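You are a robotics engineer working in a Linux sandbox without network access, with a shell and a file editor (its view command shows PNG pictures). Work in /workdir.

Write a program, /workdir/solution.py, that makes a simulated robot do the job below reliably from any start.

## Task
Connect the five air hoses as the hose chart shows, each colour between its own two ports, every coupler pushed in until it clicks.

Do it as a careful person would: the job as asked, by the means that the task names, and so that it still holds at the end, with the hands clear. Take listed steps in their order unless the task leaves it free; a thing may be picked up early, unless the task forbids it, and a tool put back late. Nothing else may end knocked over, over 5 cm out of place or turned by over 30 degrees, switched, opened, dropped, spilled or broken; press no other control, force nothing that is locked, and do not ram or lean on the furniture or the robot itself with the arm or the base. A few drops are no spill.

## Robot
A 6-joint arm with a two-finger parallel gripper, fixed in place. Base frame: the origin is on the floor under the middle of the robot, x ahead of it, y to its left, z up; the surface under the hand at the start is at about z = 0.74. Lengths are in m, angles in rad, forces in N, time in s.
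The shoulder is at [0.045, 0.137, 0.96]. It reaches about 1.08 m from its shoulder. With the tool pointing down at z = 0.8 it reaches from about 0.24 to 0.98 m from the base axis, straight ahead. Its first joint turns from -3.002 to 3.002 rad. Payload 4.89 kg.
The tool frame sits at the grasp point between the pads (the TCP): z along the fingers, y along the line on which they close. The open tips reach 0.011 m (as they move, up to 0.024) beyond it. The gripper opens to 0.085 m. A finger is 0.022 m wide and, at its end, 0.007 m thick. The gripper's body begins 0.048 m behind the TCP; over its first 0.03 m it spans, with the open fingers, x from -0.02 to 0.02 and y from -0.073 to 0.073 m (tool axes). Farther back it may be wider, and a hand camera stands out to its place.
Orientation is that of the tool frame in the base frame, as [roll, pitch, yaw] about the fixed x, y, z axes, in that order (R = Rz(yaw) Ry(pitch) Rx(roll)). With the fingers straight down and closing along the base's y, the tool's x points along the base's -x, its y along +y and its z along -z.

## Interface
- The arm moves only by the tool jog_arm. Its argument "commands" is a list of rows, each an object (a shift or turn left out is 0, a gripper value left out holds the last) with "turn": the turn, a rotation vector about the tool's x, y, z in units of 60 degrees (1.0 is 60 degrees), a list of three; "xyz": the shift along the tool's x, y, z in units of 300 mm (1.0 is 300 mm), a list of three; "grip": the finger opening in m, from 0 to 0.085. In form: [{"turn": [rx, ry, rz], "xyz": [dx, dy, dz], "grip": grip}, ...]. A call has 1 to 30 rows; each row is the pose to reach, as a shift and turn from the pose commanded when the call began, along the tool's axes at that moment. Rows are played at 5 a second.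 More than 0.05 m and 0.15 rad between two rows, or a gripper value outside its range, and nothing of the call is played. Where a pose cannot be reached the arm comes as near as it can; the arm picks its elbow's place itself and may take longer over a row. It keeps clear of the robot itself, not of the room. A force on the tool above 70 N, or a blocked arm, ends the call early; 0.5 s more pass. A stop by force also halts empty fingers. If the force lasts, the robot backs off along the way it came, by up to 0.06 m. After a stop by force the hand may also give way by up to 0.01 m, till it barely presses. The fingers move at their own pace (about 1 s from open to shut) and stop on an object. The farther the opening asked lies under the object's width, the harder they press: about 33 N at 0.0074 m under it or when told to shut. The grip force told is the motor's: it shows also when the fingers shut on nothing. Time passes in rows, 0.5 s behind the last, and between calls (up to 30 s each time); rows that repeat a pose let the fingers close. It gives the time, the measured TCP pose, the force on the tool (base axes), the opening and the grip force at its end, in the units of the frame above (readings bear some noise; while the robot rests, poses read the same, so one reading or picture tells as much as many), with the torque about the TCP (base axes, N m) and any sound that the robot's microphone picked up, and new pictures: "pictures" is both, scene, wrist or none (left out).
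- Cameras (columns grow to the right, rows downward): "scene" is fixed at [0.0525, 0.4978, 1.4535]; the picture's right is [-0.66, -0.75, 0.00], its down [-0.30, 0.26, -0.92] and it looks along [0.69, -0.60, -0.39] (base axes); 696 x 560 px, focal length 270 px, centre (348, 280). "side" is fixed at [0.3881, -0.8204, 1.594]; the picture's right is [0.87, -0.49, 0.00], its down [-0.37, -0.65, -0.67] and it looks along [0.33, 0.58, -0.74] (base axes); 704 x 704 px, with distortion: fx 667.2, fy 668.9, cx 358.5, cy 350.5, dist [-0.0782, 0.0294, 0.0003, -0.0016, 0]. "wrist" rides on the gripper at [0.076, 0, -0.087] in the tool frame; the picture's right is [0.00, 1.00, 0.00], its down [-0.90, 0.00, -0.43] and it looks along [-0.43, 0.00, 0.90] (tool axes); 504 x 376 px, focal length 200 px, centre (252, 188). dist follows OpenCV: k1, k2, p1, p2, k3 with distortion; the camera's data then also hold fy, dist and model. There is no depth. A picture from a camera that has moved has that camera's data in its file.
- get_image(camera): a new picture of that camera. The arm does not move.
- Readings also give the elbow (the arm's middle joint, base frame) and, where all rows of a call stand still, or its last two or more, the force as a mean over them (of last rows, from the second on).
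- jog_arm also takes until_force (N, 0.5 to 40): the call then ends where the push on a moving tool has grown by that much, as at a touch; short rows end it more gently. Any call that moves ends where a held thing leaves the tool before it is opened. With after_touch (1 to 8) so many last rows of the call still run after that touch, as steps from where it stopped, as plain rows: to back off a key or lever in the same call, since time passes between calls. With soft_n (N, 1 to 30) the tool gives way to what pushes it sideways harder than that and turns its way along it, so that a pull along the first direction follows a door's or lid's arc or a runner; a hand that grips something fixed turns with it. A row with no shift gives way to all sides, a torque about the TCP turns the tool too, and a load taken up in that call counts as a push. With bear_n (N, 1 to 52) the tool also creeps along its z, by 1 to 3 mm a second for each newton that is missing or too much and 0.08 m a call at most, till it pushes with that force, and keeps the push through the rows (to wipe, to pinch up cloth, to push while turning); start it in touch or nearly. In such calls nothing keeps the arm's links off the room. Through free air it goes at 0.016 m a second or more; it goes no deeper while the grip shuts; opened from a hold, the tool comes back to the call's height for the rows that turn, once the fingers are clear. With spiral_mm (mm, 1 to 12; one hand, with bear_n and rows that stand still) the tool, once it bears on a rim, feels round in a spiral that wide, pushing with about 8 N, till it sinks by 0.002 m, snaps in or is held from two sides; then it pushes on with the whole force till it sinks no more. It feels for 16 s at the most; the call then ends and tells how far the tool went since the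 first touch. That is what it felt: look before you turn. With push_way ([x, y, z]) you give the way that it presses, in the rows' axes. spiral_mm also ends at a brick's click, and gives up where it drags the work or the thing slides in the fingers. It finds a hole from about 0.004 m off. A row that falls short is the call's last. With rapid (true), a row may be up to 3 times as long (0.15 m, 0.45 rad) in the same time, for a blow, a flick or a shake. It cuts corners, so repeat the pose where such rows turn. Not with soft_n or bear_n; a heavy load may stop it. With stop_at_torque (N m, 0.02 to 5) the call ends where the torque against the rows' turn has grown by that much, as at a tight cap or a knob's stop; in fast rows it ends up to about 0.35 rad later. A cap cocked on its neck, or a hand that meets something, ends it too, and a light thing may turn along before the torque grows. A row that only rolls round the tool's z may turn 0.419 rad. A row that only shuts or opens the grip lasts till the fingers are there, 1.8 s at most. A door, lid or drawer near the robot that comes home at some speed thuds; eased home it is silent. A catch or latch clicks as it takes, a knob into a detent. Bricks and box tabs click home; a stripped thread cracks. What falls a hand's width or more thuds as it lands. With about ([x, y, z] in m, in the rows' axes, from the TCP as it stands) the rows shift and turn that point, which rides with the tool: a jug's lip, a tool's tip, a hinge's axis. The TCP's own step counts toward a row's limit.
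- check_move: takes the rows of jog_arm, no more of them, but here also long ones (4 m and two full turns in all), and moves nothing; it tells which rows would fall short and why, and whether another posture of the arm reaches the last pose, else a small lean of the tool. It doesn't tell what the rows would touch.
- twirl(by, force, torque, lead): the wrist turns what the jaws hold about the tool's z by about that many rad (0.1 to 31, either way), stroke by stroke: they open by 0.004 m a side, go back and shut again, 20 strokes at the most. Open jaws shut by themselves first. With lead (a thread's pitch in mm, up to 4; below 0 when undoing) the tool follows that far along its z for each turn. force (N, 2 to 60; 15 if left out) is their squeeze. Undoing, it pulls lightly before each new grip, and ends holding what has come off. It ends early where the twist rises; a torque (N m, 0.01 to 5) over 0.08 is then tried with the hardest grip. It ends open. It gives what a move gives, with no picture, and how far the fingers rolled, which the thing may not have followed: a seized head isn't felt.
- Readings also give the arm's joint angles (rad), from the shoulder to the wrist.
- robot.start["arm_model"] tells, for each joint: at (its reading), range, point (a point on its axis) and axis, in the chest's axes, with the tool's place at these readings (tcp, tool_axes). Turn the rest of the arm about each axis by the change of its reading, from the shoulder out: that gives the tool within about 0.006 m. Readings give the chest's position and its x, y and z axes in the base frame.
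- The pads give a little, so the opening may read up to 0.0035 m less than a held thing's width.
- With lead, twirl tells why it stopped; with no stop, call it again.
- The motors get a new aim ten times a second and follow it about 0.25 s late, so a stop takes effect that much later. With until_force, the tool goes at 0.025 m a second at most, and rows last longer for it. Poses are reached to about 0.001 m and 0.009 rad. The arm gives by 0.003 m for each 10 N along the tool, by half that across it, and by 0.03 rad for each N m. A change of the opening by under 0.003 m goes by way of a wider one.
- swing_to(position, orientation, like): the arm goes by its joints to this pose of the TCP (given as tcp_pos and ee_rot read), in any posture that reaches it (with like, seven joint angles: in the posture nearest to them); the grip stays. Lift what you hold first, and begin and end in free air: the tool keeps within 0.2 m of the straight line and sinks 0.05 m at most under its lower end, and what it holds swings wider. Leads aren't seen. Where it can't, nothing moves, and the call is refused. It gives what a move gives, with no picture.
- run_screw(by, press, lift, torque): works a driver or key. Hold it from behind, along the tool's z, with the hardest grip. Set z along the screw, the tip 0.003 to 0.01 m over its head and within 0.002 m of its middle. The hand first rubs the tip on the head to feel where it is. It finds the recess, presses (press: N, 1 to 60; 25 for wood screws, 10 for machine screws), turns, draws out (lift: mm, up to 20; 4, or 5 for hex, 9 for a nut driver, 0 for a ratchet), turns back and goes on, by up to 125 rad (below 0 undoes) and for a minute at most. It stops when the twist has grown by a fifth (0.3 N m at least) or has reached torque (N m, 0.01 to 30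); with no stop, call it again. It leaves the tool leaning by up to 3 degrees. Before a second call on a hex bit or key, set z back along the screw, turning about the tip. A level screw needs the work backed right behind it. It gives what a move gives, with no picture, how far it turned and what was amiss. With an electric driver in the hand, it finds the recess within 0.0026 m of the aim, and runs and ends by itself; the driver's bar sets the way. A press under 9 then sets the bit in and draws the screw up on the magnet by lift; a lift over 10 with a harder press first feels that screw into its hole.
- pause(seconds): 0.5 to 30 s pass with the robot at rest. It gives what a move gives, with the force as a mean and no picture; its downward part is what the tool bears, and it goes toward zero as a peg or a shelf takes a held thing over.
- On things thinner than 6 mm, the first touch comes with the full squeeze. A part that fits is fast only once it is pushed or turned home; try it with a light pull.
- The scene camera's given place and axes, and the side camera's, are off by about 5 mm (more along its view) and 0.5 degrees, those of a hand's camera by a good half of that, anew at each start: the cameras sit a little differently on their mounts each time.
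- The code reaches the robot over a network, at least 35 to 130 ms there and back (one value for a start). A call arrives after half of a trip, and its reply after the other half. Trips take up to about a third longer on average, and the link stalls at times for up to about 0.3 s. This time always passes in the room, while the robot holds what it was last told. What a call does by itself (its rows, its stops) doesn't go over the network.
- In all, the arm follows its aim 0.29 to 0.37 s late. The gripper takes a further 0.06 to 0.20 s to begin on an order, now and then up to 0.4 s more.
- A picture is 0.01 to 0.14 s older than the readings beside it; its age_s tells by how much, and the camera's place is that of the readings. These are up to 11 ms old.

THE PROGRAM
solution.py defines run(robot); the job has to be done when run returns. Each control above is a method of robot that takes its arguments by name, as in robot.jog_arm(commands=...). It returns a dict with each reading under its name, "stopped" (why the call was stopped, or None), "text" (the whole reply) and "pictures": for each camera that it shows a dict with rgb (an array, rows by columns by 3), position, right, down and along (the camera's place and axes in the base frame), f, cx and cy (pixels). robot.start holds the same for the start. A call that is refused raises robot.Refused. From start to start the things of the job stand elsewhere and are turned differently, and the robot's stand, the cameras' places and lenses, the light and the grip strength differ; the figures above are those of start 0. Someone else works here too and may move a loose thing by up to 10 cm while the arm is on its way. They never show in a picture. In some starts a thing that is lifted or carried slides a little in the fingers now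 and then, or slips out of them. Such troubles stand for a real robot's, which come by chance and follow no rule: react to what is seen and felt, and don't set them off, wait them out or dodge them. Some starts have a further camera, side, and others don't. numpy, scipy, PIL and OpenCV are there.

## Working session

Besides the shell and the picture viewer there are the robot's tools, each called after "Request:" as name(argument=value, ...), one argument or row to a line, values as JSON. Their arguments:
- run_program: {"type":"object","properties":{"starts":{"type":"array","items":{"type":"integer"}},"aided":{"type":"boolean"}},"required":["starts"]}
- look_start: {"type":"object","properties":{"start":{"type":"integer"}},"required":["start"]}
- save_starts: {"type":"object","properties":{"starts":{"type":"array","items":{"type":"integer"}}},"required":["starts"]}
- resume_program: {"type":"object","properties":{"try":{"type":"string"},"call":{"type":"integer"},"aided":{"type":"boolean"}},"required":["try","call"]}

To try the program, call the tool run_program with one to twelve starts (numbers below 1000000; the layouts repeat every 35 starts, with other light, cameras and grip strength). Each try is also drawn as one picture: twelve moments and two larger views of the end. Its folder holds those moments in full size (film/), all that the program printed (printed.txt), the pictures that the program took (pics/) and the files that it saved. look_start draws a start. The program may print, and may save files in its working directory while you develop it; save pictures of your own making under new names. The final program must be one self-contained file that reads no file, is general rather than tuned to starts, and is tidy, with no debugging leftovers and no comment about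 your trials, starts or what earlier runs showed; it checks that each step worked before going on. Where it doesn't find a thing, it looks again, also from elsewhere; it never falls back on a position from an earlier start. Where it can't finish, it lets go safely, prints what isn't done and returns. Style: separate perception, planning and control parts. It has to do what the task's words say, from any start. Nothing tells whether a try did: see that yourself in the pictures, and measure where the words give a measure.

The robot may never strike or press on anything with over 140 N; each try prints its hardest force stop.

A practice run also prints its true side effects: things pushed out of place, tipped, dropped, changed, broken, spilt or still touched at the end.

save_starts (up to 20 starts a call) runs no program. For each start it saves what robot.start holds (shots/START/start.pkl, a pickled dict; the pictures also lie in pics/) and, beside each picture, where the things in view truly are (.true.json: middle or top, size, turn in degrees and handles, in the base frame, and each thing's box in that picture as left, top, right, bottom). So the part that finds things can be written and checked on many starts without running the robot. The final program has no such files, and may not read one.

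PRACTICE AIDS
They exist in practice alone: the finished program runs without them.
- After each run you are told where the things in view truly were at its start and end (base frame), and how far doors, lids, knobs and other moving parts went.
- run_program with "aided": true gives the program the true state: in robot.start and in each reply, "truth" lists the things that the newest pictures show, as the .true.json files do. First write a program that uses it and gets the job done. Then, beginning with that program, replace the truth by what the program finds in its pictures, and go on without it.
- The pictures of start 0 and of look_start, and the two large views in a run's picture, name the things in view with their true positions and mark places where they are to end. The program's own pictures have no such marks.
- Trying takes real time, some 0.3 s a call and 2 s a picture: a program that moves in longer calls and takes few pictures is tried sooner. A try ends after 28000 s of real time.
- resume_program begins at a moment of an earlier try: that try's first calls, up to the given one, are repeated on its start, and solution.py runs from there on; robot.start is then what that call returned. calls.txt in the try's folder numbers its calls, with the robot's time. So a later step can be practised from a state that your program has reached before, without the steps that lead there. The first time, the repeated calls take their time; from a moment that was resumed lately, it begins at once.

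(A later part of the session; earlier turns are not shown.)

```bash
cd /workdir && cat src/80_job.py
```

```text
class Setback(Exception):
    """A step did not work; the job goes on from a new look."""


class Job:
    TRIES, TOWS = 12, 6

    def __init__(self, robot):
        self.arm, self.refused = Arm(robot), robot.Refused
        self.scene = self.planner = self.held = None
        self.hints, self.surveys = {}, 0
        self.tries, self.tows, self.misses = Counter(), Counter(), Counter()

    # ---- Looking ---------------------------------------------------------------------

    def look_from(self, eye, target, heading=0.0):
        """A view from high up, taken before the scene is known."""
        arm = self.arm
        inward = unit((arm.kinematics.shoulder - eye) * [1, 1, 0])
        for pull in sorted(np.arange(-0.2, 0.5, 0.01), key=abs):
            pose = aim_camera(arm.camera_in_tool, eye + pull * inward, target, heading)
            if arm.kinematics.reaches(pose):
                arm.move(pose)
                break
        return arm.look()

    def set_up(self):
        """Finds the rig, calibrates the camera on its ports and reads the chart."""
        for x, y in ((0.6, -0.2), (0.55, 0.0), (0.5, -0.35), (0.7, -0.1), (0.4, -0.1), (0.6, 0.25)):
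            view = self.look_from(np.array([x, y, 1.22]), np.array([x + 0.06, y, NOMINAL_TABLE]))
            self.arm.mount.white = table_colour(view)
            rough = find_rig(view)
            rig = rough and calibrate([self.look_from(rough.to_base(eye), rough.to_base(target), heading)
                                       for eye, target, heading in CALIBRATION_VIEWS], rough, self.arm.mount)
            if rig:
                break
        else:
            raise Setback("the row of valves and cylinders was not found")
        for eye, target in CHART_VIEWS:
            view = self.look_from(rig.to_base(eye), rig.to_base(target))
            chart = find_chart(view, rig.table)
            wiring = chart and read_chart(view, chart)
            if wiring:
                self.scene = Scene(rig, chart, wiring)
                self.planner = Planner(self.arm.kinematics, self.arm.camera_in_tool, self.scene)
                return
        raise Setback("the hose chart could not be read")

    def look(self):
        view = self.arm.look()
        view.mask(self.scene.rig, self.scene.chart)
        return view

    def look_round(self, poses):
        return [self.look() for pose in poses if self.go(pose)]

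    def survey(self):
        """Looks over the whole table; gives the views and the centre lines of the loose hoses."""
        scene, lines = self.scene, {}
        self.surveys += 1
        views = self.look_round(self.planner.survey_views(0.03 * (self.surveys % 3 - 1)))
        for colour, points in lying_hoses(views, scene.rig).items() if len(views) > 1 else ():
            line = None if scene.ends_in(colour) else centre_line(points)
            if line is not None:
                lines[colour] = line
                scene.note_line(colour, line, points)
        return views, lines

    def check_chart(self):
        """Makes sure where the chart stands before the hand works near it."""
        scene = self.scene
        for eye, target in CHART_VIEWS:
            if self.go(self.planner.view_pose(scene.rig.to_base(eye), scene.rig.to_base(target))):
                chart = find_chart(self.arm.look(), scene.rig.table)
                if chart:
                    scene.chart = chart
                    return

    def note_cloud(self, views, colour, middle, reach):
        """Renews that part of a hose's cloud which lies within reach of the middle."""
        scene = self.scene
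        old, new = scene.clouds[colour], hose_cloud(views, colour, scene.rig, scene.chart, middle, reach)
        scene.clouds[colour] = np.r_[new, old[np.linalg.norm(old - middle, axis=1) >= reach]]
        return new

    def free_couplers(self, views, colour, cloud, allowance=0.0):
        seated = [self.scene.seated_coupler(colour, port) for port in self.scene.ends_in(colour)]
        return [coupler for coupler in find_couplers(views, colour, cloud, allowance)
                if all(apart(coupler, other) > 0.012 for other in seated)]

    def inspect(self, expected):
        """Looks closely at where a coupler is expected; gives the views and the coupler."""
        colour, place = expected.colour, behind_tip(expected, GRIP_AT)
        views = self.look_round(self.planner.views_round(place, 0.2, 4, 0.2 * self.tries[colour]))
        clouds = {other: self.note_cloud(views, other, place, 0.12) for other in filter(self.scene.ends_out, COLOURS)}
        found = self.free_couplers(views, colour, clouds[colour]) + [fit_coupler(views, expected)]
        found = list(filter(is_sure, found + [fit_coupler(views, flipped(coupler)) for coupler in found]))
        if not found:
            raise Setback("the coupler is not where it was expected")
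        best = max(found, key=lambda one: one.score - 2 * apart(one, expected) + 0.008 * one.axis @ expected.axis)
        return views, settle(best, self.scene.rig.table)

    # ---- Moving ----------------------------------------------------------------------

    def go(self, goal, opening=TRAVEL_OPENING):
        """Takes the empty hand to a pose; False if there is none, no way, or the arm was stopped."""
        route = goal and self.planner.route(self.arm.pose, goal, opening)
        return bool(route) and self.arm.move(*route, grip=opening)

    def carry(self, *goals, step=0.022):
        done = self.arm.move(*goals, step=step)
        if self.arm.opening < 0.009:
            self.held = None
            raise Setback("the coupler slipped out of the fingers")
        if not done:
            raise Setback("the arm was stopped while it carried a coupler")

    def carry_round(self, goal, allowed=None):
        route = self.planner.route(self.arm.pose, goal, HOLD_OPENING, self.held, allowed)
        if route is None:
            raise Setback("there is no way on with the coupler")
        self.carry(*route)

    def leave_port(self, held, port):
        """Opens the fingers a little and draws them out to the front of the row."""
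        arm, self.held = self.arm, None
        arm.set_grip(RELEASE_OPENING)
        arm.move(self.planner.off_port(held, port), self.planner.before_port(held, port), step=0.015)

    def recover(self):
        """Sets down what the hand holds and frees the fingers."""
        arm, rig = self.arm, self.scene.rig
        if self.held and in_base(arm.pose, self.held).tip[2] > rig.table + 0.05:
            u, v, _ = rig.to_rig(in_base(arm.pose, self.held).tip)
            low = upright_pose(self.held, rig.to_base((u, min(v, -FRONT), 0.015)), -across(UP, arm.pose.R[:, 2]))
            arm.move(*self.planner.route(arm.pose, low, HOLD_OPENING, self.held) or [], step=0.022)
        self.held = None
        if arm.opening < 0.02 or arm.pose.p[2] < rig.table + 0.06:
            arm.set_grip(max(arm.opening, RELEASE_OPENING))
            ways = [moved(arm.pose, 0.045 * way) for way in (-arm.pose.R[:, 2], across(arm.pose.R[:, 1]))]
            gaps = self.planner.room(ways, RELEASE_OPENING, self.scene.hoses()).solid
            arm.move(ways[np.minimum(gaps, 0.004).argmax()], step=0.015)

    # ---- Towing ----------------------------------------------------------------------

    def pinch(self, tow):
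        """Shuts the fingers on a lying hose or its coupler, from above."""
        arm, colour = self.arm, tow.colour
        self.tows[colour] += colour not in self.scene.caught
        self.scene.tried[colour].append(tow.point)
        if not self.go(moved(tow.pose, 0.05 * UP), pinch_opening(tow.radius)):
            raise Setback("the hose cannot be pinched")
        offset = hose_offset(self.look(), colour, tow.point, unit(np.cross(UP, tow.pose.R[:, 1])), tow.radius)
        if offset is None:
            raise Setback("the hose is not where it was")
        arm.reach(moved(tow.pose, offset + 0.016 * UP))
        arm.shift(-0.0162 * UP, step=0.002, until_force=5)
        if arm.pose.p[2] > tow.pose.p[2] + 0.0065:
            raise Setback("a finger came down on something")
        arm.set_grip(0.0)
        if not -0.004 < arm.opening - 2 * tow.radius < 0.0028:
            raise Setback("the fingers did not shut on the hose alone")

    def tow(self, tow):
        """Draws a lying hose along the planned path; if it keeps catching on something, it is set down there."""
        arm = self.arm
        self.pinch(tow)
        poses = arm.kinematics.along([arm.pose] + tow.path)
        for _ in range(3):
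            if arm.follow(poses, until_force=12) or arm.opening < tow.radius:
                break
            arm.ease()
            poses = poses[np.argmin([np.linalg.norm(pose.p - arm.pose.p) for pose in poses]):]
            poses = arm.kinematics.between(arm.pose, poses[0], 0.02) + poses[1:]
        if arm.stopped:
            arm.shift(min(tow.path[-1].p[2] - arm.pose.p[2], 0) * UP, step=0.01, until_force=5)
        self.let_go()

    def let_go(self):
        self.arm.set_grip(TRAVEL_OPENING)
        self.arm.shift(0.05 * UP, step=0.02)

    def push(self, poses):
        """Pushes something along the table with the shut fingers, and draws them back."""
        if not self.go(poses[0], PUSH_OPENING):
            raise Setback("there is no way to begin the push")
        self.arm.move(*poses[1:3], step=0.02, until_force=8)
        self.arm.move(*poses[3:] or [moved(self.arm.pose, -0.05 * self.arm.pose.R[:, 2])], step=0.02)

    def lever(self, tow):
        """Levers a hose along the chart's fold; the last two poses are reached even if the stroke is cut short."""
        self.pinch(tow)
        self.arm.move(*tow.path[:-2], step=0.02, until_force=18)
        self.arm.move(*tow.path[-2:], step=0.02)
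        self.let_go()

    def free_hose(self, colour, line):
        """Takes the next step to get a hose out from under the chart."""
        self.scene.chart_handled += 1
        jam = Jam(self.planner, colour, line)
        for plan, action in ((jam.lever, self.lever), (jam.swing, self.tow), (jam.rake, self.push)):
            if move := self.scene.chart_handled <= self.TRIES and plan():
                return action(move)
        if not self.set_chart_back():
            self.tries[colour] += 6
            raise Setback("a hose is caught under the chart")

    def set_chart_back(self):
        """Gives the chart a push toward its place if the robot has moved it; False if there is nothing to do."""
        push = self.scene.chart_handled and self.tows["chart"] < self.TRIES and self.planner.chart_push()
        if push:
            self.tows["chart"] += 1
            self.push(push)
        return bool(push)

    # ---- One end of a hose -----------------------------------------------------------

    def pick(self, views, coupler):
        """Grips the coupler and lifts it a little."""
        arm = self.arm
        grasp = next((grasp for grasp in self.planner.grasps(coupler)[:4]
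                      if self.go(moved(grasp.pose, 0.04 * grasp.way_in), grasp.opening)), None)
        if grasp is None:
            raise Setback("there is no way to the coupler")
        view = self.look()
        seen = settle(fit_coupler(views + [view], coupler), self.scene.rig.table)
        if not is_sure(seen._replace(score=match(view, seen)), 0.05) or apart(seen, coupler) > 0.004:
            raise Setback("the coupler is not where it was")
        pose = moved(grasp.pose, behind_tip(seen, GRIP_AT) - behind_tip(coupler, GRIP_AT))
        arm.reach(moved(pose, 0.016 * grasp.way_in))
        arm.shift(-0.016 * grasp.way_in, step=0.004, until_force=6)
        if (arm.pose.p - pose.p) @ grasp.way_in > 0.003:
            raise Setback("a finger came down on something")
        if not self.shut_on_coupler():
            raise Setback("the fingers did not shut on the coupler")
        held = in_tool(arm.pose, seen)
        self.held = held._replace(tip=held.tip * [1, 0, 1], axis=unit(held.axis * [1, 0, 1]))
        self.carry(moved(arm.pose, 0.03 * grasp.way_in))

    def shut_on_coupler(self):
        self.arm.set_grip(0.0)
        return 0.012 < self.arm.opening < 0.0178

    def lay_down(self, lay):
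        """Lifts the hose till it hangs, and lets its other end down on the spot."""
        rising, falling = self.planner.laying(self.held, lay, self.arm.pose)
        if not rising:
            raise Setback("the hose cannot be lifted clear")
        self.carry_round(rising[0])
        self.carry(*rising[1:])
        self.arm.rest(1.0)
        self.carry(*falling)

    def check_hold(self, limit):
        """Notes if the camera shows that the coupler has slid in the fingers by more than the limit."""
        seen = fit_held(self.look(), self.held)
        slid = np.linalg.norm(seen.tip - self.held.tip) > limit or seen.axis @ self.held.axis < np.cos(40 * limit)
        if slid and is_sure(seen):
            self.held = seen._replace(tip=seen.tip * [1, 0, 1], axis=unit(seen.axis * [1, 0, 1]))

    def plug(self, port):
        """Brings the coupler in from the front, pushes it in till it clicks and tries it with a light pull."""
        arm, above = self.arm, self.planner.above_port
        for limit in (0.005, 0.005, 0.001, 0.001):
            self.carry(above(self.held, port, 0.014), step=0.012)
            self.check_hold(limit)
            arm.reach(above(self.held, port, 0.0015))
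            clicks = arm.clicks
            arm.feel_in()
            if arm.clicks == clicks and in_base(arm.pose, self.held).tip[2] < self.scene.rig.ports[port, 2] - 0.004:
                self.push_from_higher_up()
            if arm.clicks > clicks and arm.is_held_down():
                self.scene.seated.add(port)
                return self.leave_port(self.held, port)
            arm.ease()
            arm.shift(0.014 * UP, step=0.003)
        self.carry(above(self.held, port, 0.025), self.planner.before_port(self.held, port))
        raise Setback("the coupler did not click in")

    def push_from_higher_up(self):
        """For a coupler that is stuck in its port: lets it right itself, takes a higher grip and pushes."""
        arm = self.arm
        arm.ease()
        arm.set_grip(0.017)
        if self.held.tip @ self.held.axis < 0.036:
            arm.shift(0.002 * UP)
            self.held = self.held._replace(tip=self.held.tip + 0.002 * self.held.axis)
        arm.set_grip(0.0)
        arm.shift(-0.015 * UP, step=0.003, until_force=22)

    def plug_first_end(self, lay):
        colour, scene = self.held.colour, self.scene
        scene.tried[colour].append(lay.spot)
        self.lay_down(lay)
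        scene.clouds[colour] = scene.half_arch(lay.port, lay.spot)
        self.plug(lay.port)
        onward = across(UP, lay.spot - scene.nut(lay.port))
        drawn_in = 0.7 * (lay.out - 0.08) * scene.rig.back
        self.hints[colour], self.misses[colour] = Coupler(colour, lay.spot + drawn_in, unit(onward - 0.5 * UP), 1.0), 0

    def grip_in_port(self, colour, port, lift):
        """Grips a coupler that stands in its port; False if there is none."""
        held = usual_hold(colour)
        if not self.go(self.planner.before_port(held, port), RELEASE_OPENING):
            raise Setback("there is no way to the port")
        pose = self.planner.above_port(held, port, lift - SEATED_DEPTH)
        self.arm.move(self.planner.off_port(held, port), pose, step=0.006, until_force=6)
        self.held = held if self.shut_on_coupler() else None
        if self.arm.opening < 0.009:
            self.scene.seated.discard(port)
        if self.held is None:
            self.leave_port(held, port)
        return self.held is not None

    # ---- The hoses -------------------------------------------------------------------

    def begin_hose(self, colour, views, line):
        """Plugs in the handier end of a loose hose, or first draws an end out into the open."""
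        scene, options = self.scene, []
        for way in (line, line[::-1]):
            guess = end_coupler(colour, way, scene.rig.table)
            fit = fit_coupler(views, guess)
            coupler = settle(fit, scene.rig.table) if is_sure(fit) and apart(fit, guess) < 0.01 else guess
            doubt = (5 * (bool(scene.seated) and scene.is_far_in(coupler.tip)) + 0.7 * (not begins_with_coupler(way, scene.clouds[colour]))
                     + 0.45 * scene.times_tried(colour, coupler.tip))
            options += [(grasp.cost + doubt, self.planner.lay(coupler).cost, coupler)
                        for grasp in self.planner.grasps(coupler)[:1]]
        grasp_cost, _, coupler = min(options, key=lambda option: option[0] + option[1], default=(np.inf, 0, None))
        plan = self.planner.loosen if scene.is_far_in(line) else self.planner.spread
        tow = grasp_cost > 1.0 and self.tows[colour] < self.TOWS and plan(colour, line)
        if tow:
            return self.tow(tow)
        self.tries[colour] += 1
        if coupler is None:
            raise Setback("no coupler can be gripped")
        scene.tried[colour].append(coupler.tip)
        views, coupler = self.inspect(coupler)
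        lay = self.planner.lay(coupler)
        self.pick(views, coupler)
        return self.plug_first_end(lay)

    def finish_hose(self, colour):
        """Plugs in the second end; if that lies out of reach, the hose is laid anew."""
        scene = self.scene
        self.tries[colour] += 1
        (first,), (second,) = scene.ends_in(colour), scene.ends_out(colour)
        expected = self.misses[colour] < 3 and (self.hints.pop(colour, None) or self.find_second_end(colour))
        self.misses[colour] = (self.misses[colour] + 1) % 4
        if expected:
            self.pick(*self.inspect(expected))
            self.carry_round(self.planner.before_port(self.held, second), self.planner.on_leash(self.held, self.arm.pose))
            self.plug(second)
        elif self.grip_in_port(colour, first, 0.0):
            scene.seated.discard(first)
            self.carry(moved(self.arm.pose, 0.03 * UP), step=0.003)
            self.carry(self.planner.before_port(self.held, first))
            self.plug_first_end(min((self.planner.lay_at(colour, first, out) for out in LAY_LINES), key=by_cost))

    def find_second_end(self, colour):
        """The free coupler of a begun hose, if it can be gripped in front of the row."""
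        (views, _), anchor = self.survey(), self.scene.nut(self.scene.ends_in(colour)[0])
        cloud = self.note_cloud(views, colour, anchor, HOSE_LENGTH[colour] + 0.08)
        for coupler in self.free_couplers(views, colour, cloud, 0.25):
            coupler = coupler if coupler.axis @ (coupler.tip - anchor) > 0 else flipped(coupler)
            if not self.scene.is_behind_row(coupler.tip) and self.planner.grasps(settle(coupler, self.scene.rig.table)):
                return coupler
        return None

    def step(self, colours):
        """Does the next thing for the unfinished hoses.

        Standing hoses bar the way to the back of the row. So of those that lie there, the one for the
        row's far end is connected first of all, after the others have been fetched.
        """
        scene, planner = self.scene, self.planner
        for colour in filter(scene.ends_in, colours):
            return self.finish_hose(colour)
        if self.surveys and not scene.seated:
            self.check_chart()
        views, lines = self.survey()
        for colour in colours:
            if colour not in lines:
                self.tries[colour] += 4
                raise Setback("a hose is not to be seen")
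        caught = [colour for colour in colours if colour in scene.caught]
        if not caught and self.set_chart_back():
            return None
        far_in = [colour for colour in colours
                  if scene.is_far_in(lines[colour]) and self.tows[colour] < self.TOWS and colour not in caught]
        first = max(colours, key=scene.wiring.get)
        if first in far_in and not scene.seated and self.tries[first] + self.tows[first] < 5:
            far_in.remove(first)
            colours = [first]
        for plan, colour in product((planner.fetch, planner.loosen), far_in[::-1]):
            tow = plan(colour, lines[colour])
            if tow:
                return self.tow(tow)
        for colour in caught:
            return self.free_hose(colour, lines[colour])
        return self.begin_hose(colours[0], views, lines[colours[0]])

    def check_seats(self):
        """Looks at every plugged coupler; notes those that are gone and presses home those that stand high."""
        scene, views = self.scene, self.look_round(self.planner.port_views())
        for colour in COLOURS:
            for port in scene.ends_in(colour):
                lift = seat_lift(views, scene.seated_coupler(colour, port))
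                if lift == np.inf:
                    scene.seated.discard(port)
                elif lift > 0.0035:
                    self.attempt(self.press_home, colour, port, lift)

    def press_home(self, colour, port, lift):
        if self.grip_in_port(colour, port, lift):
            self.arm.shift(-0.015 * UP, step=0.003, until_force=22)
            if self.arm.is_held_down():
                self.leave_port(self.held, port)
            else:
                self.scene.seated.discard(port)
                self.plug(port)

    def attempt(self, action, *arguments):
        try:
            action(*arguments)
        except (Setback, self.refused):
            self.recover()

    def unfinished(self):
        """The hoses still to be done; short ones first, as the longer ones arch over them."""
        return [colour for colour in sorted(COLOURS, key=HOSE_LENGTH.get)
                if self.scene.ends_out(colour) and self.tries[colour] < self.TRIES]

    def run(self):
        self.set_up()
        scene = self.scene
        for _ in range(3):
            while self.unfinished():
                self.attempt(self.step, self.unfinished())
            self.attempt(self.check_seats)
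            if not self.unfinished():
                break
        self.go(self.planner.view_pose(scene.rig.to_base((0.3, -0.3, 0.45)), scene.rig.to_base((0.3, 0, 0.05))))
        for colour in COLOURS:
            for port in scene.ends_out(colour):
                print(f"Not done: the {colour} hose is not connected to {PORT_NAMES[port]}.")


def run(robot):
    try:
        Job(robot).run()
    except Setback as setback:
        print(f"Not done: no hose is connected, as {setback}.")
```

```bash
cd /workdir && cat src/10_head.py src/15_hand.py src/70_arm.py
```

```text
"""Connect five air hoses to the ports that the hose chart names.

A coupler is gripped at a slant, so that the hand can stand it upright and push it into its
port from the side of the row. Everything is located with the wrist camera.
"""
from collections import Counter, namedtuple
from functools import cached_property, lru_cache
from itertools import product
from operator import attrgetter

import cv2
import numpy as np
from scipy import ndimage
from scipy.optimize import least_squares, minimize
from scipy.sparse import csgraph
from scipy.spatial import cKDTree
from scipy.spatial.transform import Rotation

# ======================================================================================
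# The parts (lengths in m)
# ======================================================================================

COLOURS = ("blue", "red", "yellow", "green", "black")
PORT_NAMES = ("KICKER A", "KICKER B", "AIR R", "VALVE P", "VALVE 1", "VALVE 2", "VALVE 3",
              "VALVE 4", "LIFT A", "LIFT B")
HOSE_LENGTH = {"blue": 0.26, "red": 0.37, "yellow": 0.54, "green": 0.32, "black": 0.35}
HOSE_RADIUS = 0.0025
NOMINAL_TABLE = 0.74

# The rig's own frame: u along the row from port KICKER A, v across it to the chart, w up.
PORT_HEIGHT = 0.0564
PORTS = np.array([(u, -0.0009 * (u == 0.220), PORT_HEIGHT) for u in
                  (0.0, 0.110, 0.220, 0.288, 0.324, 0.360, 0.396, 0.432, 0.505, 0.615)])
TABLE_TOP = np.array([(-0.36, 1.01), (-0.255, 0.51), (-0.01, 0.0)])
ROW = np.array([(-0.014, 0.629), (-0.028, 0.015), (0.0, 0.048)])
KNOB_TOP = np.array([0.171, -0.001, 0.072])
RIG_BOXES = 1e-3 * np.array([
    (-14, 124, -28, 15, 0, 48), (-18, 128, -39, 27, 0, 4), (-48, -14, -14, 2, 17, 35),
    (25, 85, -37, -28, 0, 20), (491, 629, -28, 15, 0, 48), (487, 633, -39, 27, 0, 4),
    (629, 663, -14, 2, 17, 35), (530, 590, -37, -28, 0, 20), (145, 238, -30, 15, 0, 48),
    (155, 187, -17, 15, 48, 73), (154, 188, -42, -30, 8, 42), (271, 449, -32, 15, 0, 48),
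    (273, 447, 15, 42, 0, 44), (261, 459, -34, 42, 0, 15),
] + [(u - 7, u + 7, -7, 7, 48, 56) for u in 1e3 * PORTS[:, 0]]).reshape(-1, 3, 2)

# A coupler, measured back from the tip of its nipple.
NIPPLE_END, BODY_FLAT_END, BODY_END, NUT_END = 0.011, 0.0355, 0.039, 0.0445
NIPPLE_RADIUS, BODY_RADIUS, NUT_RADIUS = 0.0033, 0.0075, 0.0043
GRIP_AT = 0.025
SEATED_DEPTH = 0.011

UP = np.array([0.0, 0.0, 1.0])
FINGERS_DOWN = np.diag([-1.0, 1.0, -1.0])

Pose = namedtuple("Pose", "p R")
Coupler = namedtuple("Coupler", "colour tip axis score")


def unit(v):
    return v / (np.linalg.norm(v, axis=-1, keepdims=True) + 1e-12)


def turn(vector):
    return Rotation.from_rotvec(vector).as_matrix()


def turn_vector(matrix):
    return Rotation.from_matrix(matrix).as_rotvec()


def across(axis, hint=UP):
    """The unit vector at right angles to the axis that is nearest to the hint."""
    side = hint - axis * (axis @ hint)
    return unit(side if np.linalg.norm(side) > 1e-3 else np.cross(axis, [0.0, 1.0, 0.1]))


def behind_tip(coupler, distance):
    return coupler.tip - np.multiply.outer(distance, coupler.axis)


def apart(one, other):
    return np.linalg.norm(behind_tip(one, GRIP_AT) - behind_tip(other, GRIP_AT))


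def in_tool(pose, coupler):
    return coupler._replace(tip=pose.R.T @ (coupler.tip - pose.p), axis=pose.R.T @ coupler.axis)


def in_base(pose, held):
    return held._replace(tip=pose.p + pose.R @ held.tip, axis=pose.R @ held.axis)


def moved(pose, way):
    return Pose(pose.p + way, pose.R)


def box_distance(points, boxes):
    """Signed distance from points to the nearest of some axis-aligned boxes."""
    nearest = np.full(points.shape[:-1], np.inf)
    for box in boxes:
        gap = np.maximum(box[:, 0] - points, points - box[:, 1])
        outside = np.linalg.norm(np.maximum(gap, 0), axis=-1)
        nearest = np.minimum(nearest, outside + np.minimum(gap.max(axis=-1), 0))
    return nearest


class Rig:
    """Where the row of cylinders and valves stands."""

    def __init__(self, origin, yaw):
        self.origin, self.yaw = np.array(origin, float), yaw
        self.axes = turn(UP * yaw)
        self.along, self.back = self.axes[:, 0], self.axes[:, 1]
        self.table = self.origin[2]
        self.ports = self.to_base(PORTS)

    def to_base(self, points):
        return self.origin + np.asarray(points) @ self.axes.T

    def to_rig(self, points):
        return (points - self.origin) @ self.axes

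    def distance(self, points):
        local = self.to_rig(points)
        distance = box_distance(local, [np.c_[RIG_BOXES[..., 0].min(axis=0), RIG_BOXES[..., 1].max(axis=0)]])
        near = distance < 0.06
        distance[near] = box_distance(local[near], RIG_BOXES)
        return distance

    def first_hit(self, eye, rays, boxes=RIG_BOXES):
        """How many of its lengths each ray runs before it meets the rig."""
        start, rays = self.to_rig(eye), (rays @ self.axes + 1e-9).astype(np.float32)
        nearest = np.full(rays.shape[:-1], np.inf, np.float32)
        for box in boxes:
            a, b = (box[:, 0] - start).astype(np.float32) / rays, (box[:, 1] - start).astype(np.float32) / rays
            enter, leave = np.minimum(a, b).max(axis=-1), np.maximum(a, b).min(axis=-1)
            nearest = np.where((enter < leave) & (enter > 0), np.minimum(nearest, enter), nearest)
        return nearest


def finger_lean(opening):
    return np.arcsin((opening / 2 - 0.0057) / 0.0575)


def finger_reach(opening):
    return 0.0575 * np.cos(finger_lean(opening)) - 0.0333


@lru_cache(None)
def hand_balls(opening):
    """The gripper and its camera as balls (x, y, z, radius) in the tool frame."""
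    half, tip, fold = opening / 2, finger_reach(opening), 0.7 - finger_lean(opening)
    knuckle, heel = (half + 0.0075, tip - 0.0445), (half + 0.0275, tip - 0.049)
    elbow = (0.0326 + 0.0317 * np.cos(fold - 0.117), -0.0835 + 0.0317 * np.sin(fold - 0.117))
    finger = [(x, y, tip - z, 0) for x in (-0.011, -0.004, 0.004, 0.011) for y in (half, half + 0.0077)
              for z in (0, 0.005, 0.011, 0.018, 0.027, 0.037)]
    for start, end, width in (((half + 0.007, tip - 0.024), heel, 0.005), (heel, elbow, 0.0075),
                              (knuckle, (0.0132, -0.0775), 0.0135), (elbow, (0.0306, -0.0835), 0.006)):
        finger += [(x, y, z, 0.006) for y, z in np.linspace(start, end, 6) for x in (-width, width)]
    body = [(x, y, -0.078, 0.02) for x in (-0.012, 0.012) for y in (-0.018, 0, 0.018)]
    body += [(0, 0, -z, 0.04) for z in (0.11, 0.14, 0.17, 0.2)]
    body += [(0.081, 0, -0.098, 0.018), (0.062, 0, -0.108, 0.008), (0.047, 0, -0.117, 0.008),
             (-0.043, 0, -0.09, 0.02), (-0.043, 0, -0.112, 0.02)]
    return np.concatenate([finger, np.array(finger) * [1, -1, 1, 1], body])


# ======================================================================================
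# Control
# ======================================================================================

COMPLIANCE = 0.00042


class Arm:
    """Moves the tool along lists of poses and keeps the newest readings."""

    def __init__(self, robot):
        self.robot, self.kinematics, self.mount = robot, Kinematics(robot.start), Mount()
        self.clicks = 0
        self._note(robot.start)
        given = View(robot.start["pictures"]["wrist"], self.pose, self.opening, self.mount).given
        self.camera_in_tool = Pose(self.pose.R.T @ (given.p - self.pose.p), self.pose.R.T @ given.R)

    def _note(self, reply):
        self.pose = Pose(np.array(reply["tcp_pos"]), Rotation.from_euler("xyz", reply["ee_rot"]).as_matrix())
        self.opening = reply["opening"]
        self.force = np.array(reply.get("mean force", reply["wrist_force"]))
        self.stopped = reply["stopped"] or "out of reach" in reply["text"]
        self.clicks += any(word in str(reply.get("heard", "")) for word in ("snap", "click"))

    def follow(self, poses, grip=None, **options):
        """Plays the poses; False if the arm was stopped on the way or fell short."""
        for first in range(0, len(poses), 30):
            p, R = self.pose
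            rows = [{"xyz": (R.T @ (pose.p - p) / 0.3).tolist(),
                     "turn": (turn_vector(R.T @ pose.R) / (np.pi / 3)).tolist()}
                    for pose in poses[first:first + 30]]
            if grip is not None:
                rows = [dict(row, grip=float(grip)) for row in rows]
            self._note(self.robot.jog_arm(commands=rows, **options))
            if self.stopped:
                return False
        return True

    def move(self, *goals, step=0.04, grip=None, **options):
        poses = [self.pose]
        for goal in goals:
            poses += self.kinematics.between(poses[-1], goal, step)
        return self.follow(poses[1:], grip, **options)

    def shift(self, way, **options):
        return self.move(moved(self.pose, way), **options)

    def reach(self, goal):
        """Moves to a pose near by and corrects what is left."""
        for _ in range(3):
            self.move(goal, step=0.012)
            if np.linalg.norm(self.pose.p - goal.p) < 0.0004:
                break

    def ease(self):
        """Gives way to the force on the tool until it hardly presses."""
        for _ in range(3):
            self.rest(0.5)
            if np.linalg.norm(self.force) < 2.0:
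                break
            self.shift(self.force * COMPLIANCE)

    def feel_in(self):
        """Bears down and feels round for a hole, then pushes on."""
        self.follow([self.pose] * 3, bear_n=25, spiral_mm=5, push_way=(self.pose.R.T @ -UP).tolist())

    def is_held_down(self):
        """Whether a light pull meets resistance at once; afterwards it pushes home again."""
        self.ease()
        low = self.pose.p[2]
        for _ in range(4):
            self.shift(0.001 * UP)
            self.rest(0.5)
            if self.force[2] < -2.5:
                break
        holds = self.force[2] < -2.5 and self.pose.p[2] - low < 0.003
        self.shift(-0.008 * UP, step=0.002, until_force=10)
        self.ease()
        return holds

    def rest(self, seconds):
        self._note(self.robot.pause(seconds=seconds))

    def set_grip(self, width):
        self.follow([self.pose] * 4, width)

    def look(self):
        self.rest(0.5)
        picture = self.robot.get_image(camera="wrist")["pictures"]["wrist"]
        return View(picture, self.pose, self.opening, self.mount)
```

```bash
cd /workdir && cat src/53_scene.py src/55_plan.py | head -330
```

```text
class Scene:
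    """What is known of the table: the solid things, the hoses and which ports are taken."""

    def __init__(self, rig, chart, wiring):
        self.rig, self.chart, self.chart_at_first, self.wiring = rig, chart, chart, wiring
        self.seated, self.clouds = set(), {colour: np.zeros((0, 3)) for colour in COLOURS}
        self.tried, self.caught = {colour: [] for colour in COLOURS}, {}
        self.chart_handled = 0

    def times_tried(self, colour, place):
        """How often the hose has been gripped or laid down at that place before."""
        return sum(np.linalg.norm(place - other) < 0.02 for other in self.tried[colour])

    def ends_in(self, colour):
        return [port for port in self.wiring[colour] if port in self.seated]

    def ends_out(self, colour):
        return [port for port in self.wiring[colour] if port not in self.seated]

    def seated_coupler(self, colour, port, lift=0.0):
        return Coupler(colour, self.rig.ports[port] + (lift - SEATED_DEPTH) * UP, -UP, 1.0)

    def nut(self, port):
        return self.rig.ports[port] + (NUT_END - SEATED_DEPTH) * UP

    def is_behind_row(self, points):
        return np.median(self.rig.to_rig(points)[..., 1]) > -0.02

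    def is_far_in(self, points):
        """Whether the points lie behind the row, with none out past its end."""
        return self.is_behind_row(points) and self.rig.to_rig(points)[..., 0].min() > -0.12

    def note_line(self, colour, line, points):
        """A hose that runs in under a corner of the chart counts as caught on that side until it is seen clear."""
        self.clouds[colour] = np.r_[points, line]
        gaps, offsets = self.chart.distance(line), line - self.chart.foot
        if gaps.min() > (0.008 if shortfall(colour, line) < 0.035 else 0.02):
            self.caught.pop(colour, None)
        elif gaps.min() < 0.008 and (offsets @ self.chart.back).max() > 0.012 and not self.chart_handled:
            self.caught[colour] = np.sign(offsets[gaps.argmin()] @ self.chart.right)

    def distance(self, points):
        """The distance to the nearest solid thing."""
        posts = [PORTS[port][:, None] + [[-0.008, 0.008], [-0.008, 0.008], [0, 0.033]] for port in self.seated]
        return np.min([self.rig.distance(points), self.chart.distance(points),
                       box_distance(self.rig.to_rig(points), posts)], axis=0)

    def wall_distance(self, points):
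        """The distance to the room that hoses rising from their ports may take up."""
        walls = [PORTS[port][:, None] + [[-0.015, 0.015], [-0.015, 0.015], [0, 0.08]] for port in self.seated]
        for colour in COLOURS:
            if not self.ends_out(colour):
                (first, last), length = PORTS[list(self.wiring[colour]), 0], HOSE_LENGTH[colour]
                rise = np.sqrt(max(2 * (length / np.pi) ** 2 - (last - first) ** 2 / 4, 0))
                sway = 0.015 + 0.7 * max(length - 0.4, 0)
                walls.append(np.array([(first - 0.025, last + 0.025), (-sway, sway + 0.06), (0.06, 0.115 + rise)]))
        return np.minimum(box_distance(self.rig.to_rig(points), walls), 1.0)

    def half_arch(self, port, spot):
        """About where a hose runs from its seated end down to a spot on the table."""
        share = np.linspace(0, 1, 80)[:, None]
        rise = 0.07 * np.sin(np.pi * share) * (1 - share / 2)
        return self.nut(port) + (spot - self.nut(port)) * share ** 1.5 + rise * UP

    def hoses(self, without=None):
        """A search tree of the points of all unfinished hoses but one."""
        parts = [self.clouds[colour] for colour in COLOURS if colour != without and self.ends_out(colour)]
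        points = np.concatenate([np.full((1, 3), 9.0)] + parts)
        return cKDTree(points[self.rig.distance(points) > 0.008])


Grasp = namedtuple("Grasp", "cost coupler pose opening way_in")
Lay = namedtuple("Lay", "cost port out spot")
Tow = namedtuple("Tow", "cost colour point radius pose path")
Gaps = namedtuple("Gaps", "solid wall hose")

TRAVEL_OPENING, HOLD_OPENING, RELEASE_OPENING, PUSH_OPENING = 0.028, 0.015, 0.024, 0.002
SLANTS = np.radians([50, 60, 40, 32])
ROLL_COSTS = {HOSE_RADIUS: ((0, 0), (0.08, 0.32), (0.12, 2.0)), BODY_RADIUS: ((0, 0), (0.08, 0.32), (0.16, 0.64), (0.28, 1.12))}

# In the rig's frame: the line in front of the row from which ports are approached, the lane behind
# the row, and for hoses fetched from there, where the leading end is put and which way it points.
FRONT, LANE, ROW_END = 0.105, 0.11, -0.17
LAY_LINES = (FRONT, 0.135, 0.16)
PARKING = {"yellow": ((-0.175, -0.085), (0, -1)), "red": ((-0.165, 0.11), (-1, 0)), "black": ((-0.17, 0.16), (-1, 0))}

# Eye and target in the rig's frame, and the hand's heading.
CALIBRATION_VIEWS = (((0.11, -0.04, 0.22), (0.11, 0, 0.056), 0.0), ((0.25, 0, 0.22), (0.33, 0, 0.056), -1.5),
                     ((0.36, -0.13, 0.16), (0.36, 0, 0.056), 0.0), ((0.53, -0.03, 0.22), (0.53, 0, 0.056), 0.0),
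                     ((0.44, 0, 0.22), (0.36, 0, 0.056), 1.3))
CHART_VIEWS = [((u, v, w), (0.125 + u / 2, 0.32, 0.13))
               for u, v, w in ((0.25, -0.1, 0.4), (0.1, -0.02, 0.36), (0.42, -0.02, 0.36), (0.25, 0.03, 0.33))]

by_cost = attrgetter("cost")


def grip_pose(coupler, side, slant, depth):
    """The tool pose that comes at the coupler from the side, at a slant, and leaves its nipple free.

    The pads' deepest corner passes the coupler's axis by depth. At a steep slant their
    other corner lies beside the nipple, and has to stay above the port's ring.
    """
    axis = coupler.axis
    z, x = np.cos(slant) * axis - np.sin(slant) * side, np.sin(slant) * axis + np.cos(slant) * side
    corner = behind_tip(coupler, (0.0125 if slant > 1 else 0.0095) + 0.022 * np.sin(slant)) - depth * side
    return Pose(corner - finger_reach(HOLD_OPENING) * z + 0.011 * x, np.array([x, np.cross(z, x), z]).T)


def usual_hold(colour, slant=SLANTS[0]):
    """A coupler's pose in the tool frame under a full grip."""
    coupler = Coupler(colour, np.zeros(3), -UP, 1.0)
    return in_tool(grip_pose(coupler, across(UP), slant, 0.009), coupler)


def upright_pose(held, tip, side, tilt=np.zeros(3)):
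    """The tool pose that stands the held coupler at tip, with the hand to that side."""
    hand_side = across(held.axis, np.array([0.0, 0.0, -1.0]))
    frame = np.array([held.axis, hand_side, np.cross(held.axis, hand_side)])
    R = turn(tilt) @ np.array([-UP, side, np.cross(-UP, side)]).T @ frame
    return Pose(tip - R @ held.tip, R)


def pinch_opening(radius):
    return round(2 * radius + 0.013, 3)


def pinch_pose(point, way, radius, pitch=0.0, roll=0.0):
    """The tool pose with the finger tips either side of a lying hose or coupler that runs that way."""
    R = np.array([way, np.cross(-UP, way), -UP]).T @ turn([0, pitch, 0]) @ turn([roll, 0, 0])
    opening = pinch_opening(radius)
    corner = np.array([-0.011 * np.sign(pitch), 0, finger_reach(opening)])
    sink = radius if radius == HOSE_RADIUS else 0.0005 + 0.008 * abs(pitch)
    return Pose(point - R @ corner + (abs(roll) * (opening / 2 + 0.0077) - sink) * UP, R)


def finger_tips(pose, opening):
    balls = hand_balls(opening)
    return pose.p + balls[balls[:, 3] == 0, :3] @ pose.R.T


class Planner:
    """Finds poses and ways for the hand that keep clear of the scene."""

    def __init__(self, kinematics, camera_in_tool, scene):
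        self.kinematics, self.camera_in_tool, self.scene = kinematics, camera_in_tool, scene

    # ---- Free ways -------------------------------------------------------------------

    def room(self, poses, opening, hoses, held=None):
        """For each pose, the gaps to anything solid (-1 out of reach), to standing and to lying hoses."""
        balls = hand_balls(opening)
        if held is not None:
            balls = np.r_[balls, np.c_[behind_tip(held, [0.003, 0.008, 0.018, 0.03]), [0.003, 0.003, 0.008, 0.008]]]
        postures = [self.kinematics.posture(pose) for pose in poses]
        gaps = np.full((3, len(poses)), -1.0)
        able = [i for i, (_, slack) in enumerate(postures) if slack > 0]
        if able:
            elbow, end, bend, centre = np.array([postures[i][0] for i in able]).transpose(1, 0, 2)
            links = np.stack([centre, bend, (bend + end) / 2, end, 0.75 * end + 0.25 * elbow], axis=1)
            points = np.concatenate([[poses[i].p + balls[:, :3] @ poses[i].R.T for i in able], links], axis=1)
            distances = np.array([np.minimum(self.scene.distance(points), points[..., 2] - self.scene.rig.table + 0.002),
                                  self.scene.wall_distance(points), hoses.query(points, distance_upper_bound=0.08)[0]])
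            gaps[:, able] = (distances - np.r_[balls[:, 3], [0.055] * links.shape[1]]).min(axis=2)
        return Gaps(*gaps)

    def back_in_reach(self, pose, opening, hoses, held):
        """For a pose at a limit of the arm: a pose near it that is free and in reach, or None."""
        ways = unit(np.array([way for way in product((0, 1, -1), (0, 1, -1), (1, 0)) if any(way)]))
        poses = list(filter(self.kinematics.reaches, [moved(pose, far * way) for far in (0.015, 0.03, 0.06) for way in ways]))
        return poses[np.minimum(self.room(poses, opening, hoses, held).solid, 0.003).argmax()] if poses else None

    def route(self, start, goal, opening, held=None, allowed=None):
        """The waypoints of the best way from start to goal, or None."""
        (along, back, _), hoses = self.scene.rig.axes.T, self.scene.hoses(held and held.colour)
        if not self.kinematics.reaches(start):
            inside = self.back_in_reach(start, opening, hoses, held)
            rest = inside and self.route(inside, goal, opening, held, allowed)
            return rest and [inside] + rest
        end_gaps = np.clip(self.room([start, goal], opening, hoses, held)[:2], [[-0.003], [-0.2]], 0.02)

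        def exits(pose):
            steps = [0.05 * UP, 0.12 * UP, 0.2 * UP, 0.3 * UP, -0.08 * pose.R[:, 2], -0.16 * pose.R[:, 2],
                     0.04 * UP - 0.06 * back, 0.12 * UP - 0.12 * back, 0.28 * UP - 0.12 * back,
                     0.06 * UP - 0.1 * along, 0.06 * UP + 0.1 * along, 0.25 * UP - 0.12 * along]
            return [pose] + [moved(pose, step) for step in steps]

        @lru_cache(None)
        def leg(i, j):
            if i == j:
                return 0.0
            poses = self.kinematics.between(stops[i], stops[j], 0.012)
            gaps = self.room(poses, opening, hoses, held)
            away = np.linalg.norm([pose.p for pose in poses] - np.array([start.p, goal.p])[:, None], axis=2)
            margins = np.minimum(0.02, (end_gaps[..., None] - 0.002 + [[[0.12]], [[0.3]]] * away).min(axis=1))
            if np.any(gaps[:2] < margins) or (allowed and not all(map(allowed, poses))):
                return np.inf
            return length(i, j) + 3 * np.clip(0.015 - gaps.hose, 0, 0.04).sum()

        def length(i, j):
            return np.linalg.norm(stops[i].p - stops[j].p)

        stops = exits(start) + exits(goal)
        last = len(stops) // 2
        best_cost, best = np.inf, None
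        for least, i, j in sorted((length(0, i) + length(i, j) + length(j, last), i, j)
                                  for i in range(last) for j in range(last, len(stops))):
            if least > best_cost - 0.02:
                break
            cost = leg(0, i) + leg(j, last)
            if cost + length(i, j) < best_cost and cost + leg(i, j) < best_cost:
                best_cost, best = cost + leg(i, j), [stops[k] for k in (i, j) if k not in (0, last)] + [goal]
        return best

    # ---- Places to look from ---------------------------------------------------------

    def first_clear(self, poses):
        gaps = np.min(self.room(poses, TRAVEL_OPENING, self.scene.hoses()), axis=0)
        return next((pose for pose, gap in zip(poses, gaps) if gap > 0.02), None)

    def view_pose(self, eye, target):
        """A clear pose that looks at the target from eye, or from as near to it as it can; or None."""
        inward = unit((self.kinematics.shoulder - eye) * [1, 1, 0])
        return self.first_clear([aim_camera(self.camera_in_tool, eye + pull * inward, target)
                                 for pull in sorted(np.arange(-0.2, 0.4, 0.02), key=abs)])

    def survey_views(self, shift):
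        """Poses high over the table that between them show all of it."""
        rig, columns = self.scene.rig, shift + np.array([-0.06, 0.28, 0.62])
        return [self.view_pose(rig.to_base((u, v, 0.43)), rig.to_base((u, aim, 0)))
                for v, aim, order in ((-0.2, -0.06, -1), (0.14, 0.04, 1)) for u in columns[::order]]

    def views_round(self, target, distance, count, twist):
        """Clear poses that see the target from well-spread sides."""
        ways = [UP] + [turn(UP * (around + twist)) @ [np.sin(lean), 0, np.cos(lean)]
                       for lean in (0.35, 0.62) for around in np.arange(12) * np.pi / 6]
        options = [(way, reach, heading) for way in ways for reach in (distance, distance + 0.08, distance + 0.16)
                   if self.scene.rig.first_hit(target + reach * way, -way[None])[0] > reach - 0.012
                   for heading in (0.0, -1.2, 1.2)]
        poses = [aim_camera(self.camera_in_tool, target + reach * way, target, heading)
                 for way, reach, heading in options]
        gaps = np.min(self.room(poses, TRAVEL_OPENING, self.scene.hoses()), axis=0)
        options = [(way, 2.5 * reach + 0.1 * abs(heading), pose)
                   for (way, reach, heading), pose, gap in zip(options, poses, gaps) if gap > 0.02]
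        chosen = []
        while options and len(chosen) < count:
            others = np.array([way for way, _, _ in chosen] or [UP])
            chosen.append(max(options, key=lambda e: np.linalg.norm(others - e[0], axis=1).min() - e[1]))
        chosen.sort(key=lambda e: np.arctan2(e[0][1], -e[0][0]))
        return [pose for _, _, pose in chosen]

    def port_views(self):
        """Low poses in front of the row that show the couplers in the ports from the side."""
        rig = self.scene.rig
        offsets = [turn(UP * around) @ [0, -np.cos(rise), np.sin(rise)] * reach for rise, reach, around
                   in product((0.35, 0.55, 0.75, 1.0), (0.22, 0.28, 0.35), (0, 0.45, -0.45, 0.8, -0.8))]
        return [self.first_clear([aim_camera(self.camera_in_tool, rig.to_base(target + offset), rig.to_base(target))
                                  for offset in offsets])
                for target in np.array([(u, 0, 0.075) for u in (0.04, 0.22, 0.39, 0.57)])]

    # ---- Gripping a coupler ----------------------------------------------------------

    def grasps(self, coupler):
        """The ways to grip a coupler so that it can be plugged, the best first."""
        hoses, rated = self.scene.hoses(coupler.colour), []
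        for grasp in sorted(self._grips_over_table(coupler), key=by_cost):
            if rated and grasp.cost > min(other.cost for other in rated) + 0.15:
                break
            way_in = [moved(grasp.pose, step * grasp.way_in) for step in (0, 0.006, 0.015, 0.028, 0.045)]
            gaps = self.room(way_in, grasp.opening, hoses)
            if gaps.solid.min() < 0.0015 or gaps.wall.min() < -0.022:
                continue
            shut, tips = self.room(way_in[:3], HOLD_OPENING, hoses), finger_tips(grasp.pose, grasp.opening)
            if shut.solid.min() > 0.001:
                pinch = min(hoses.query(tips)[0].min(), shut.hose[0] if shut.hose[0] > 0 else 1)
                cost = (grasp.cost + 60 * max(0.008 - self.scene.distance(tips).min(), 0)
                        + 15 * max(0.01 - gaps.wall.min(), 0)
                        + 500 * max(0.004 - pinch, 0) + 4 * np.clip(0.008 - gaps.hose, 0, 0.04).sum())
                rated.append(grasp._replace(cost=cost))
        return sorted(rated, key=by_cost)

    def strain(self, held):
        """A cost for how near its limits the arm has to work to plug a coupler that it holds so."""
        rig = self.scene.rig
        tips = rig.ports[self.scene.ends_out(held.colour)] - 0.03 * rig.back - SEATED_DEPTH * UP
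        return 15 * max([0] + [0.01 - self.kinematics.slack(upright_pose(held, tip, -rig.back)) for tip in tips])

    def _grips_over_table(self, coupler):
        rolls = np.radians(np.r_[-180:-20:10, -20:20:4, 20:180:10])
        slants = {slant: 0.5 * abs(slant - SLANTS[0]) + self.strain(usual_hold(coupler.colour, slant)) for slant in SLANTS}
        for roll, slant, opening in product(rolls, slants, (TRAVEL_OPENING, 0.022)):
            side = turn(coupler.axis * roll) @ across(coupler.axis)
            pose, balls = grip_pose(coupler, side, slant, 0.0), hand_balls(opening)
            spare = (pose.p[2] + balls[:, :3] @ pose.R[2] - balls[:, 3]).min() - self.scene.rig.table - 0.0012
            depth = min(0.009, spare / max(side[2], 0.01))
            if depth >= 0.0035 and pose.R[2, 2] < -0.3:
                cost = (slants[slant] + 0.3 * abs(pose.R[2, 1]) + 40 * (TRAVEL_OPENING - opening)
                        + 200 * max(0.006 - depth, 0) + 20 * (0.009 - depth))
                for way_in in (across(pose.R[:, 1]), -pose.R[:, 2]):
                    yield Grasp(cost, coupler, moved(pose, -depth * side), opening, way_in)

    # ---- Towing a lying hose ---------------------------------------------------------

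    def pinches(self, colour, line, costs):
        """The ways to pinch a hose by its leading coupler or further back, the best first, with their indices.

        A coupler is pinched by its upper half, so that the fingers stay above hoses beside it.
        """
        scene, hoses, options = self.scene, self.scene.hoses(colour), []
        coupler = end_coupler(colour, line, scene.rig.table)
        places = [(index, line[index], unit(line[index - 3] - line[index + 3]), HOSE_RADIUS)
                  for index in range(10, len(line) - 12, 2)]
        if begins_with_coupler(line, scene.clouds[colour]):
            places.append((4, behind_tip(coupler, GRIP_AT), coupler.axis, BODY_RADIUS))
        for index, point, way, radius in places:
            tips = finger_tips(pinch_pose(point, way, radius), pinch_opening(radius))
            crowding = 0.009 - min(hoses.query(tips)[0].min(), hoses.query(line[index - 2:index + 3])[0].min() - 0.002)
            if (crowding < 0.005 or radius == BODY_RADIUS) and costs[index] < np.inf:
                cost = (costs[index] + 120 * max(crowding, 0) + 50 * max(0.012 - scene.distance(tips).min(), 0)
                        + scene.times_tried(colour, point) + (index == 10))
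                rolls = [(side * roll, risk) for roll, risk in ROLL_COSTS[radius] for side in (1, -1)[:1 + (roll > 0)]]
                options += [(cost + 0.5 * abs(pitch) + risk + 0.02 * (sign < 0), index, point, sign * way, radius, pitch, roll)
                            for sign, pitch, (roll, risk) in product((1, -1), (0, 0.25, -0.25, 0.5, -0.5), rolls)]
        for cost, index, point, way, radius, pitch, roll in sorted(options, key=lambda option: option[0]):
            yield index, Tow(cost, colour, point, radius, pinch_pose(point, way, radius, pitch, roll), None)

    def tow(self, colour, line, costs, path_of, least_gap=0.002):
        """The best pinch on the line whose path (by index and pose) keeps the gap, or None."""
        hoses = self.scene.hoses(colour)
        for index, tow in self.pinches(colour, line, costs):
            pose = tow.pose
```

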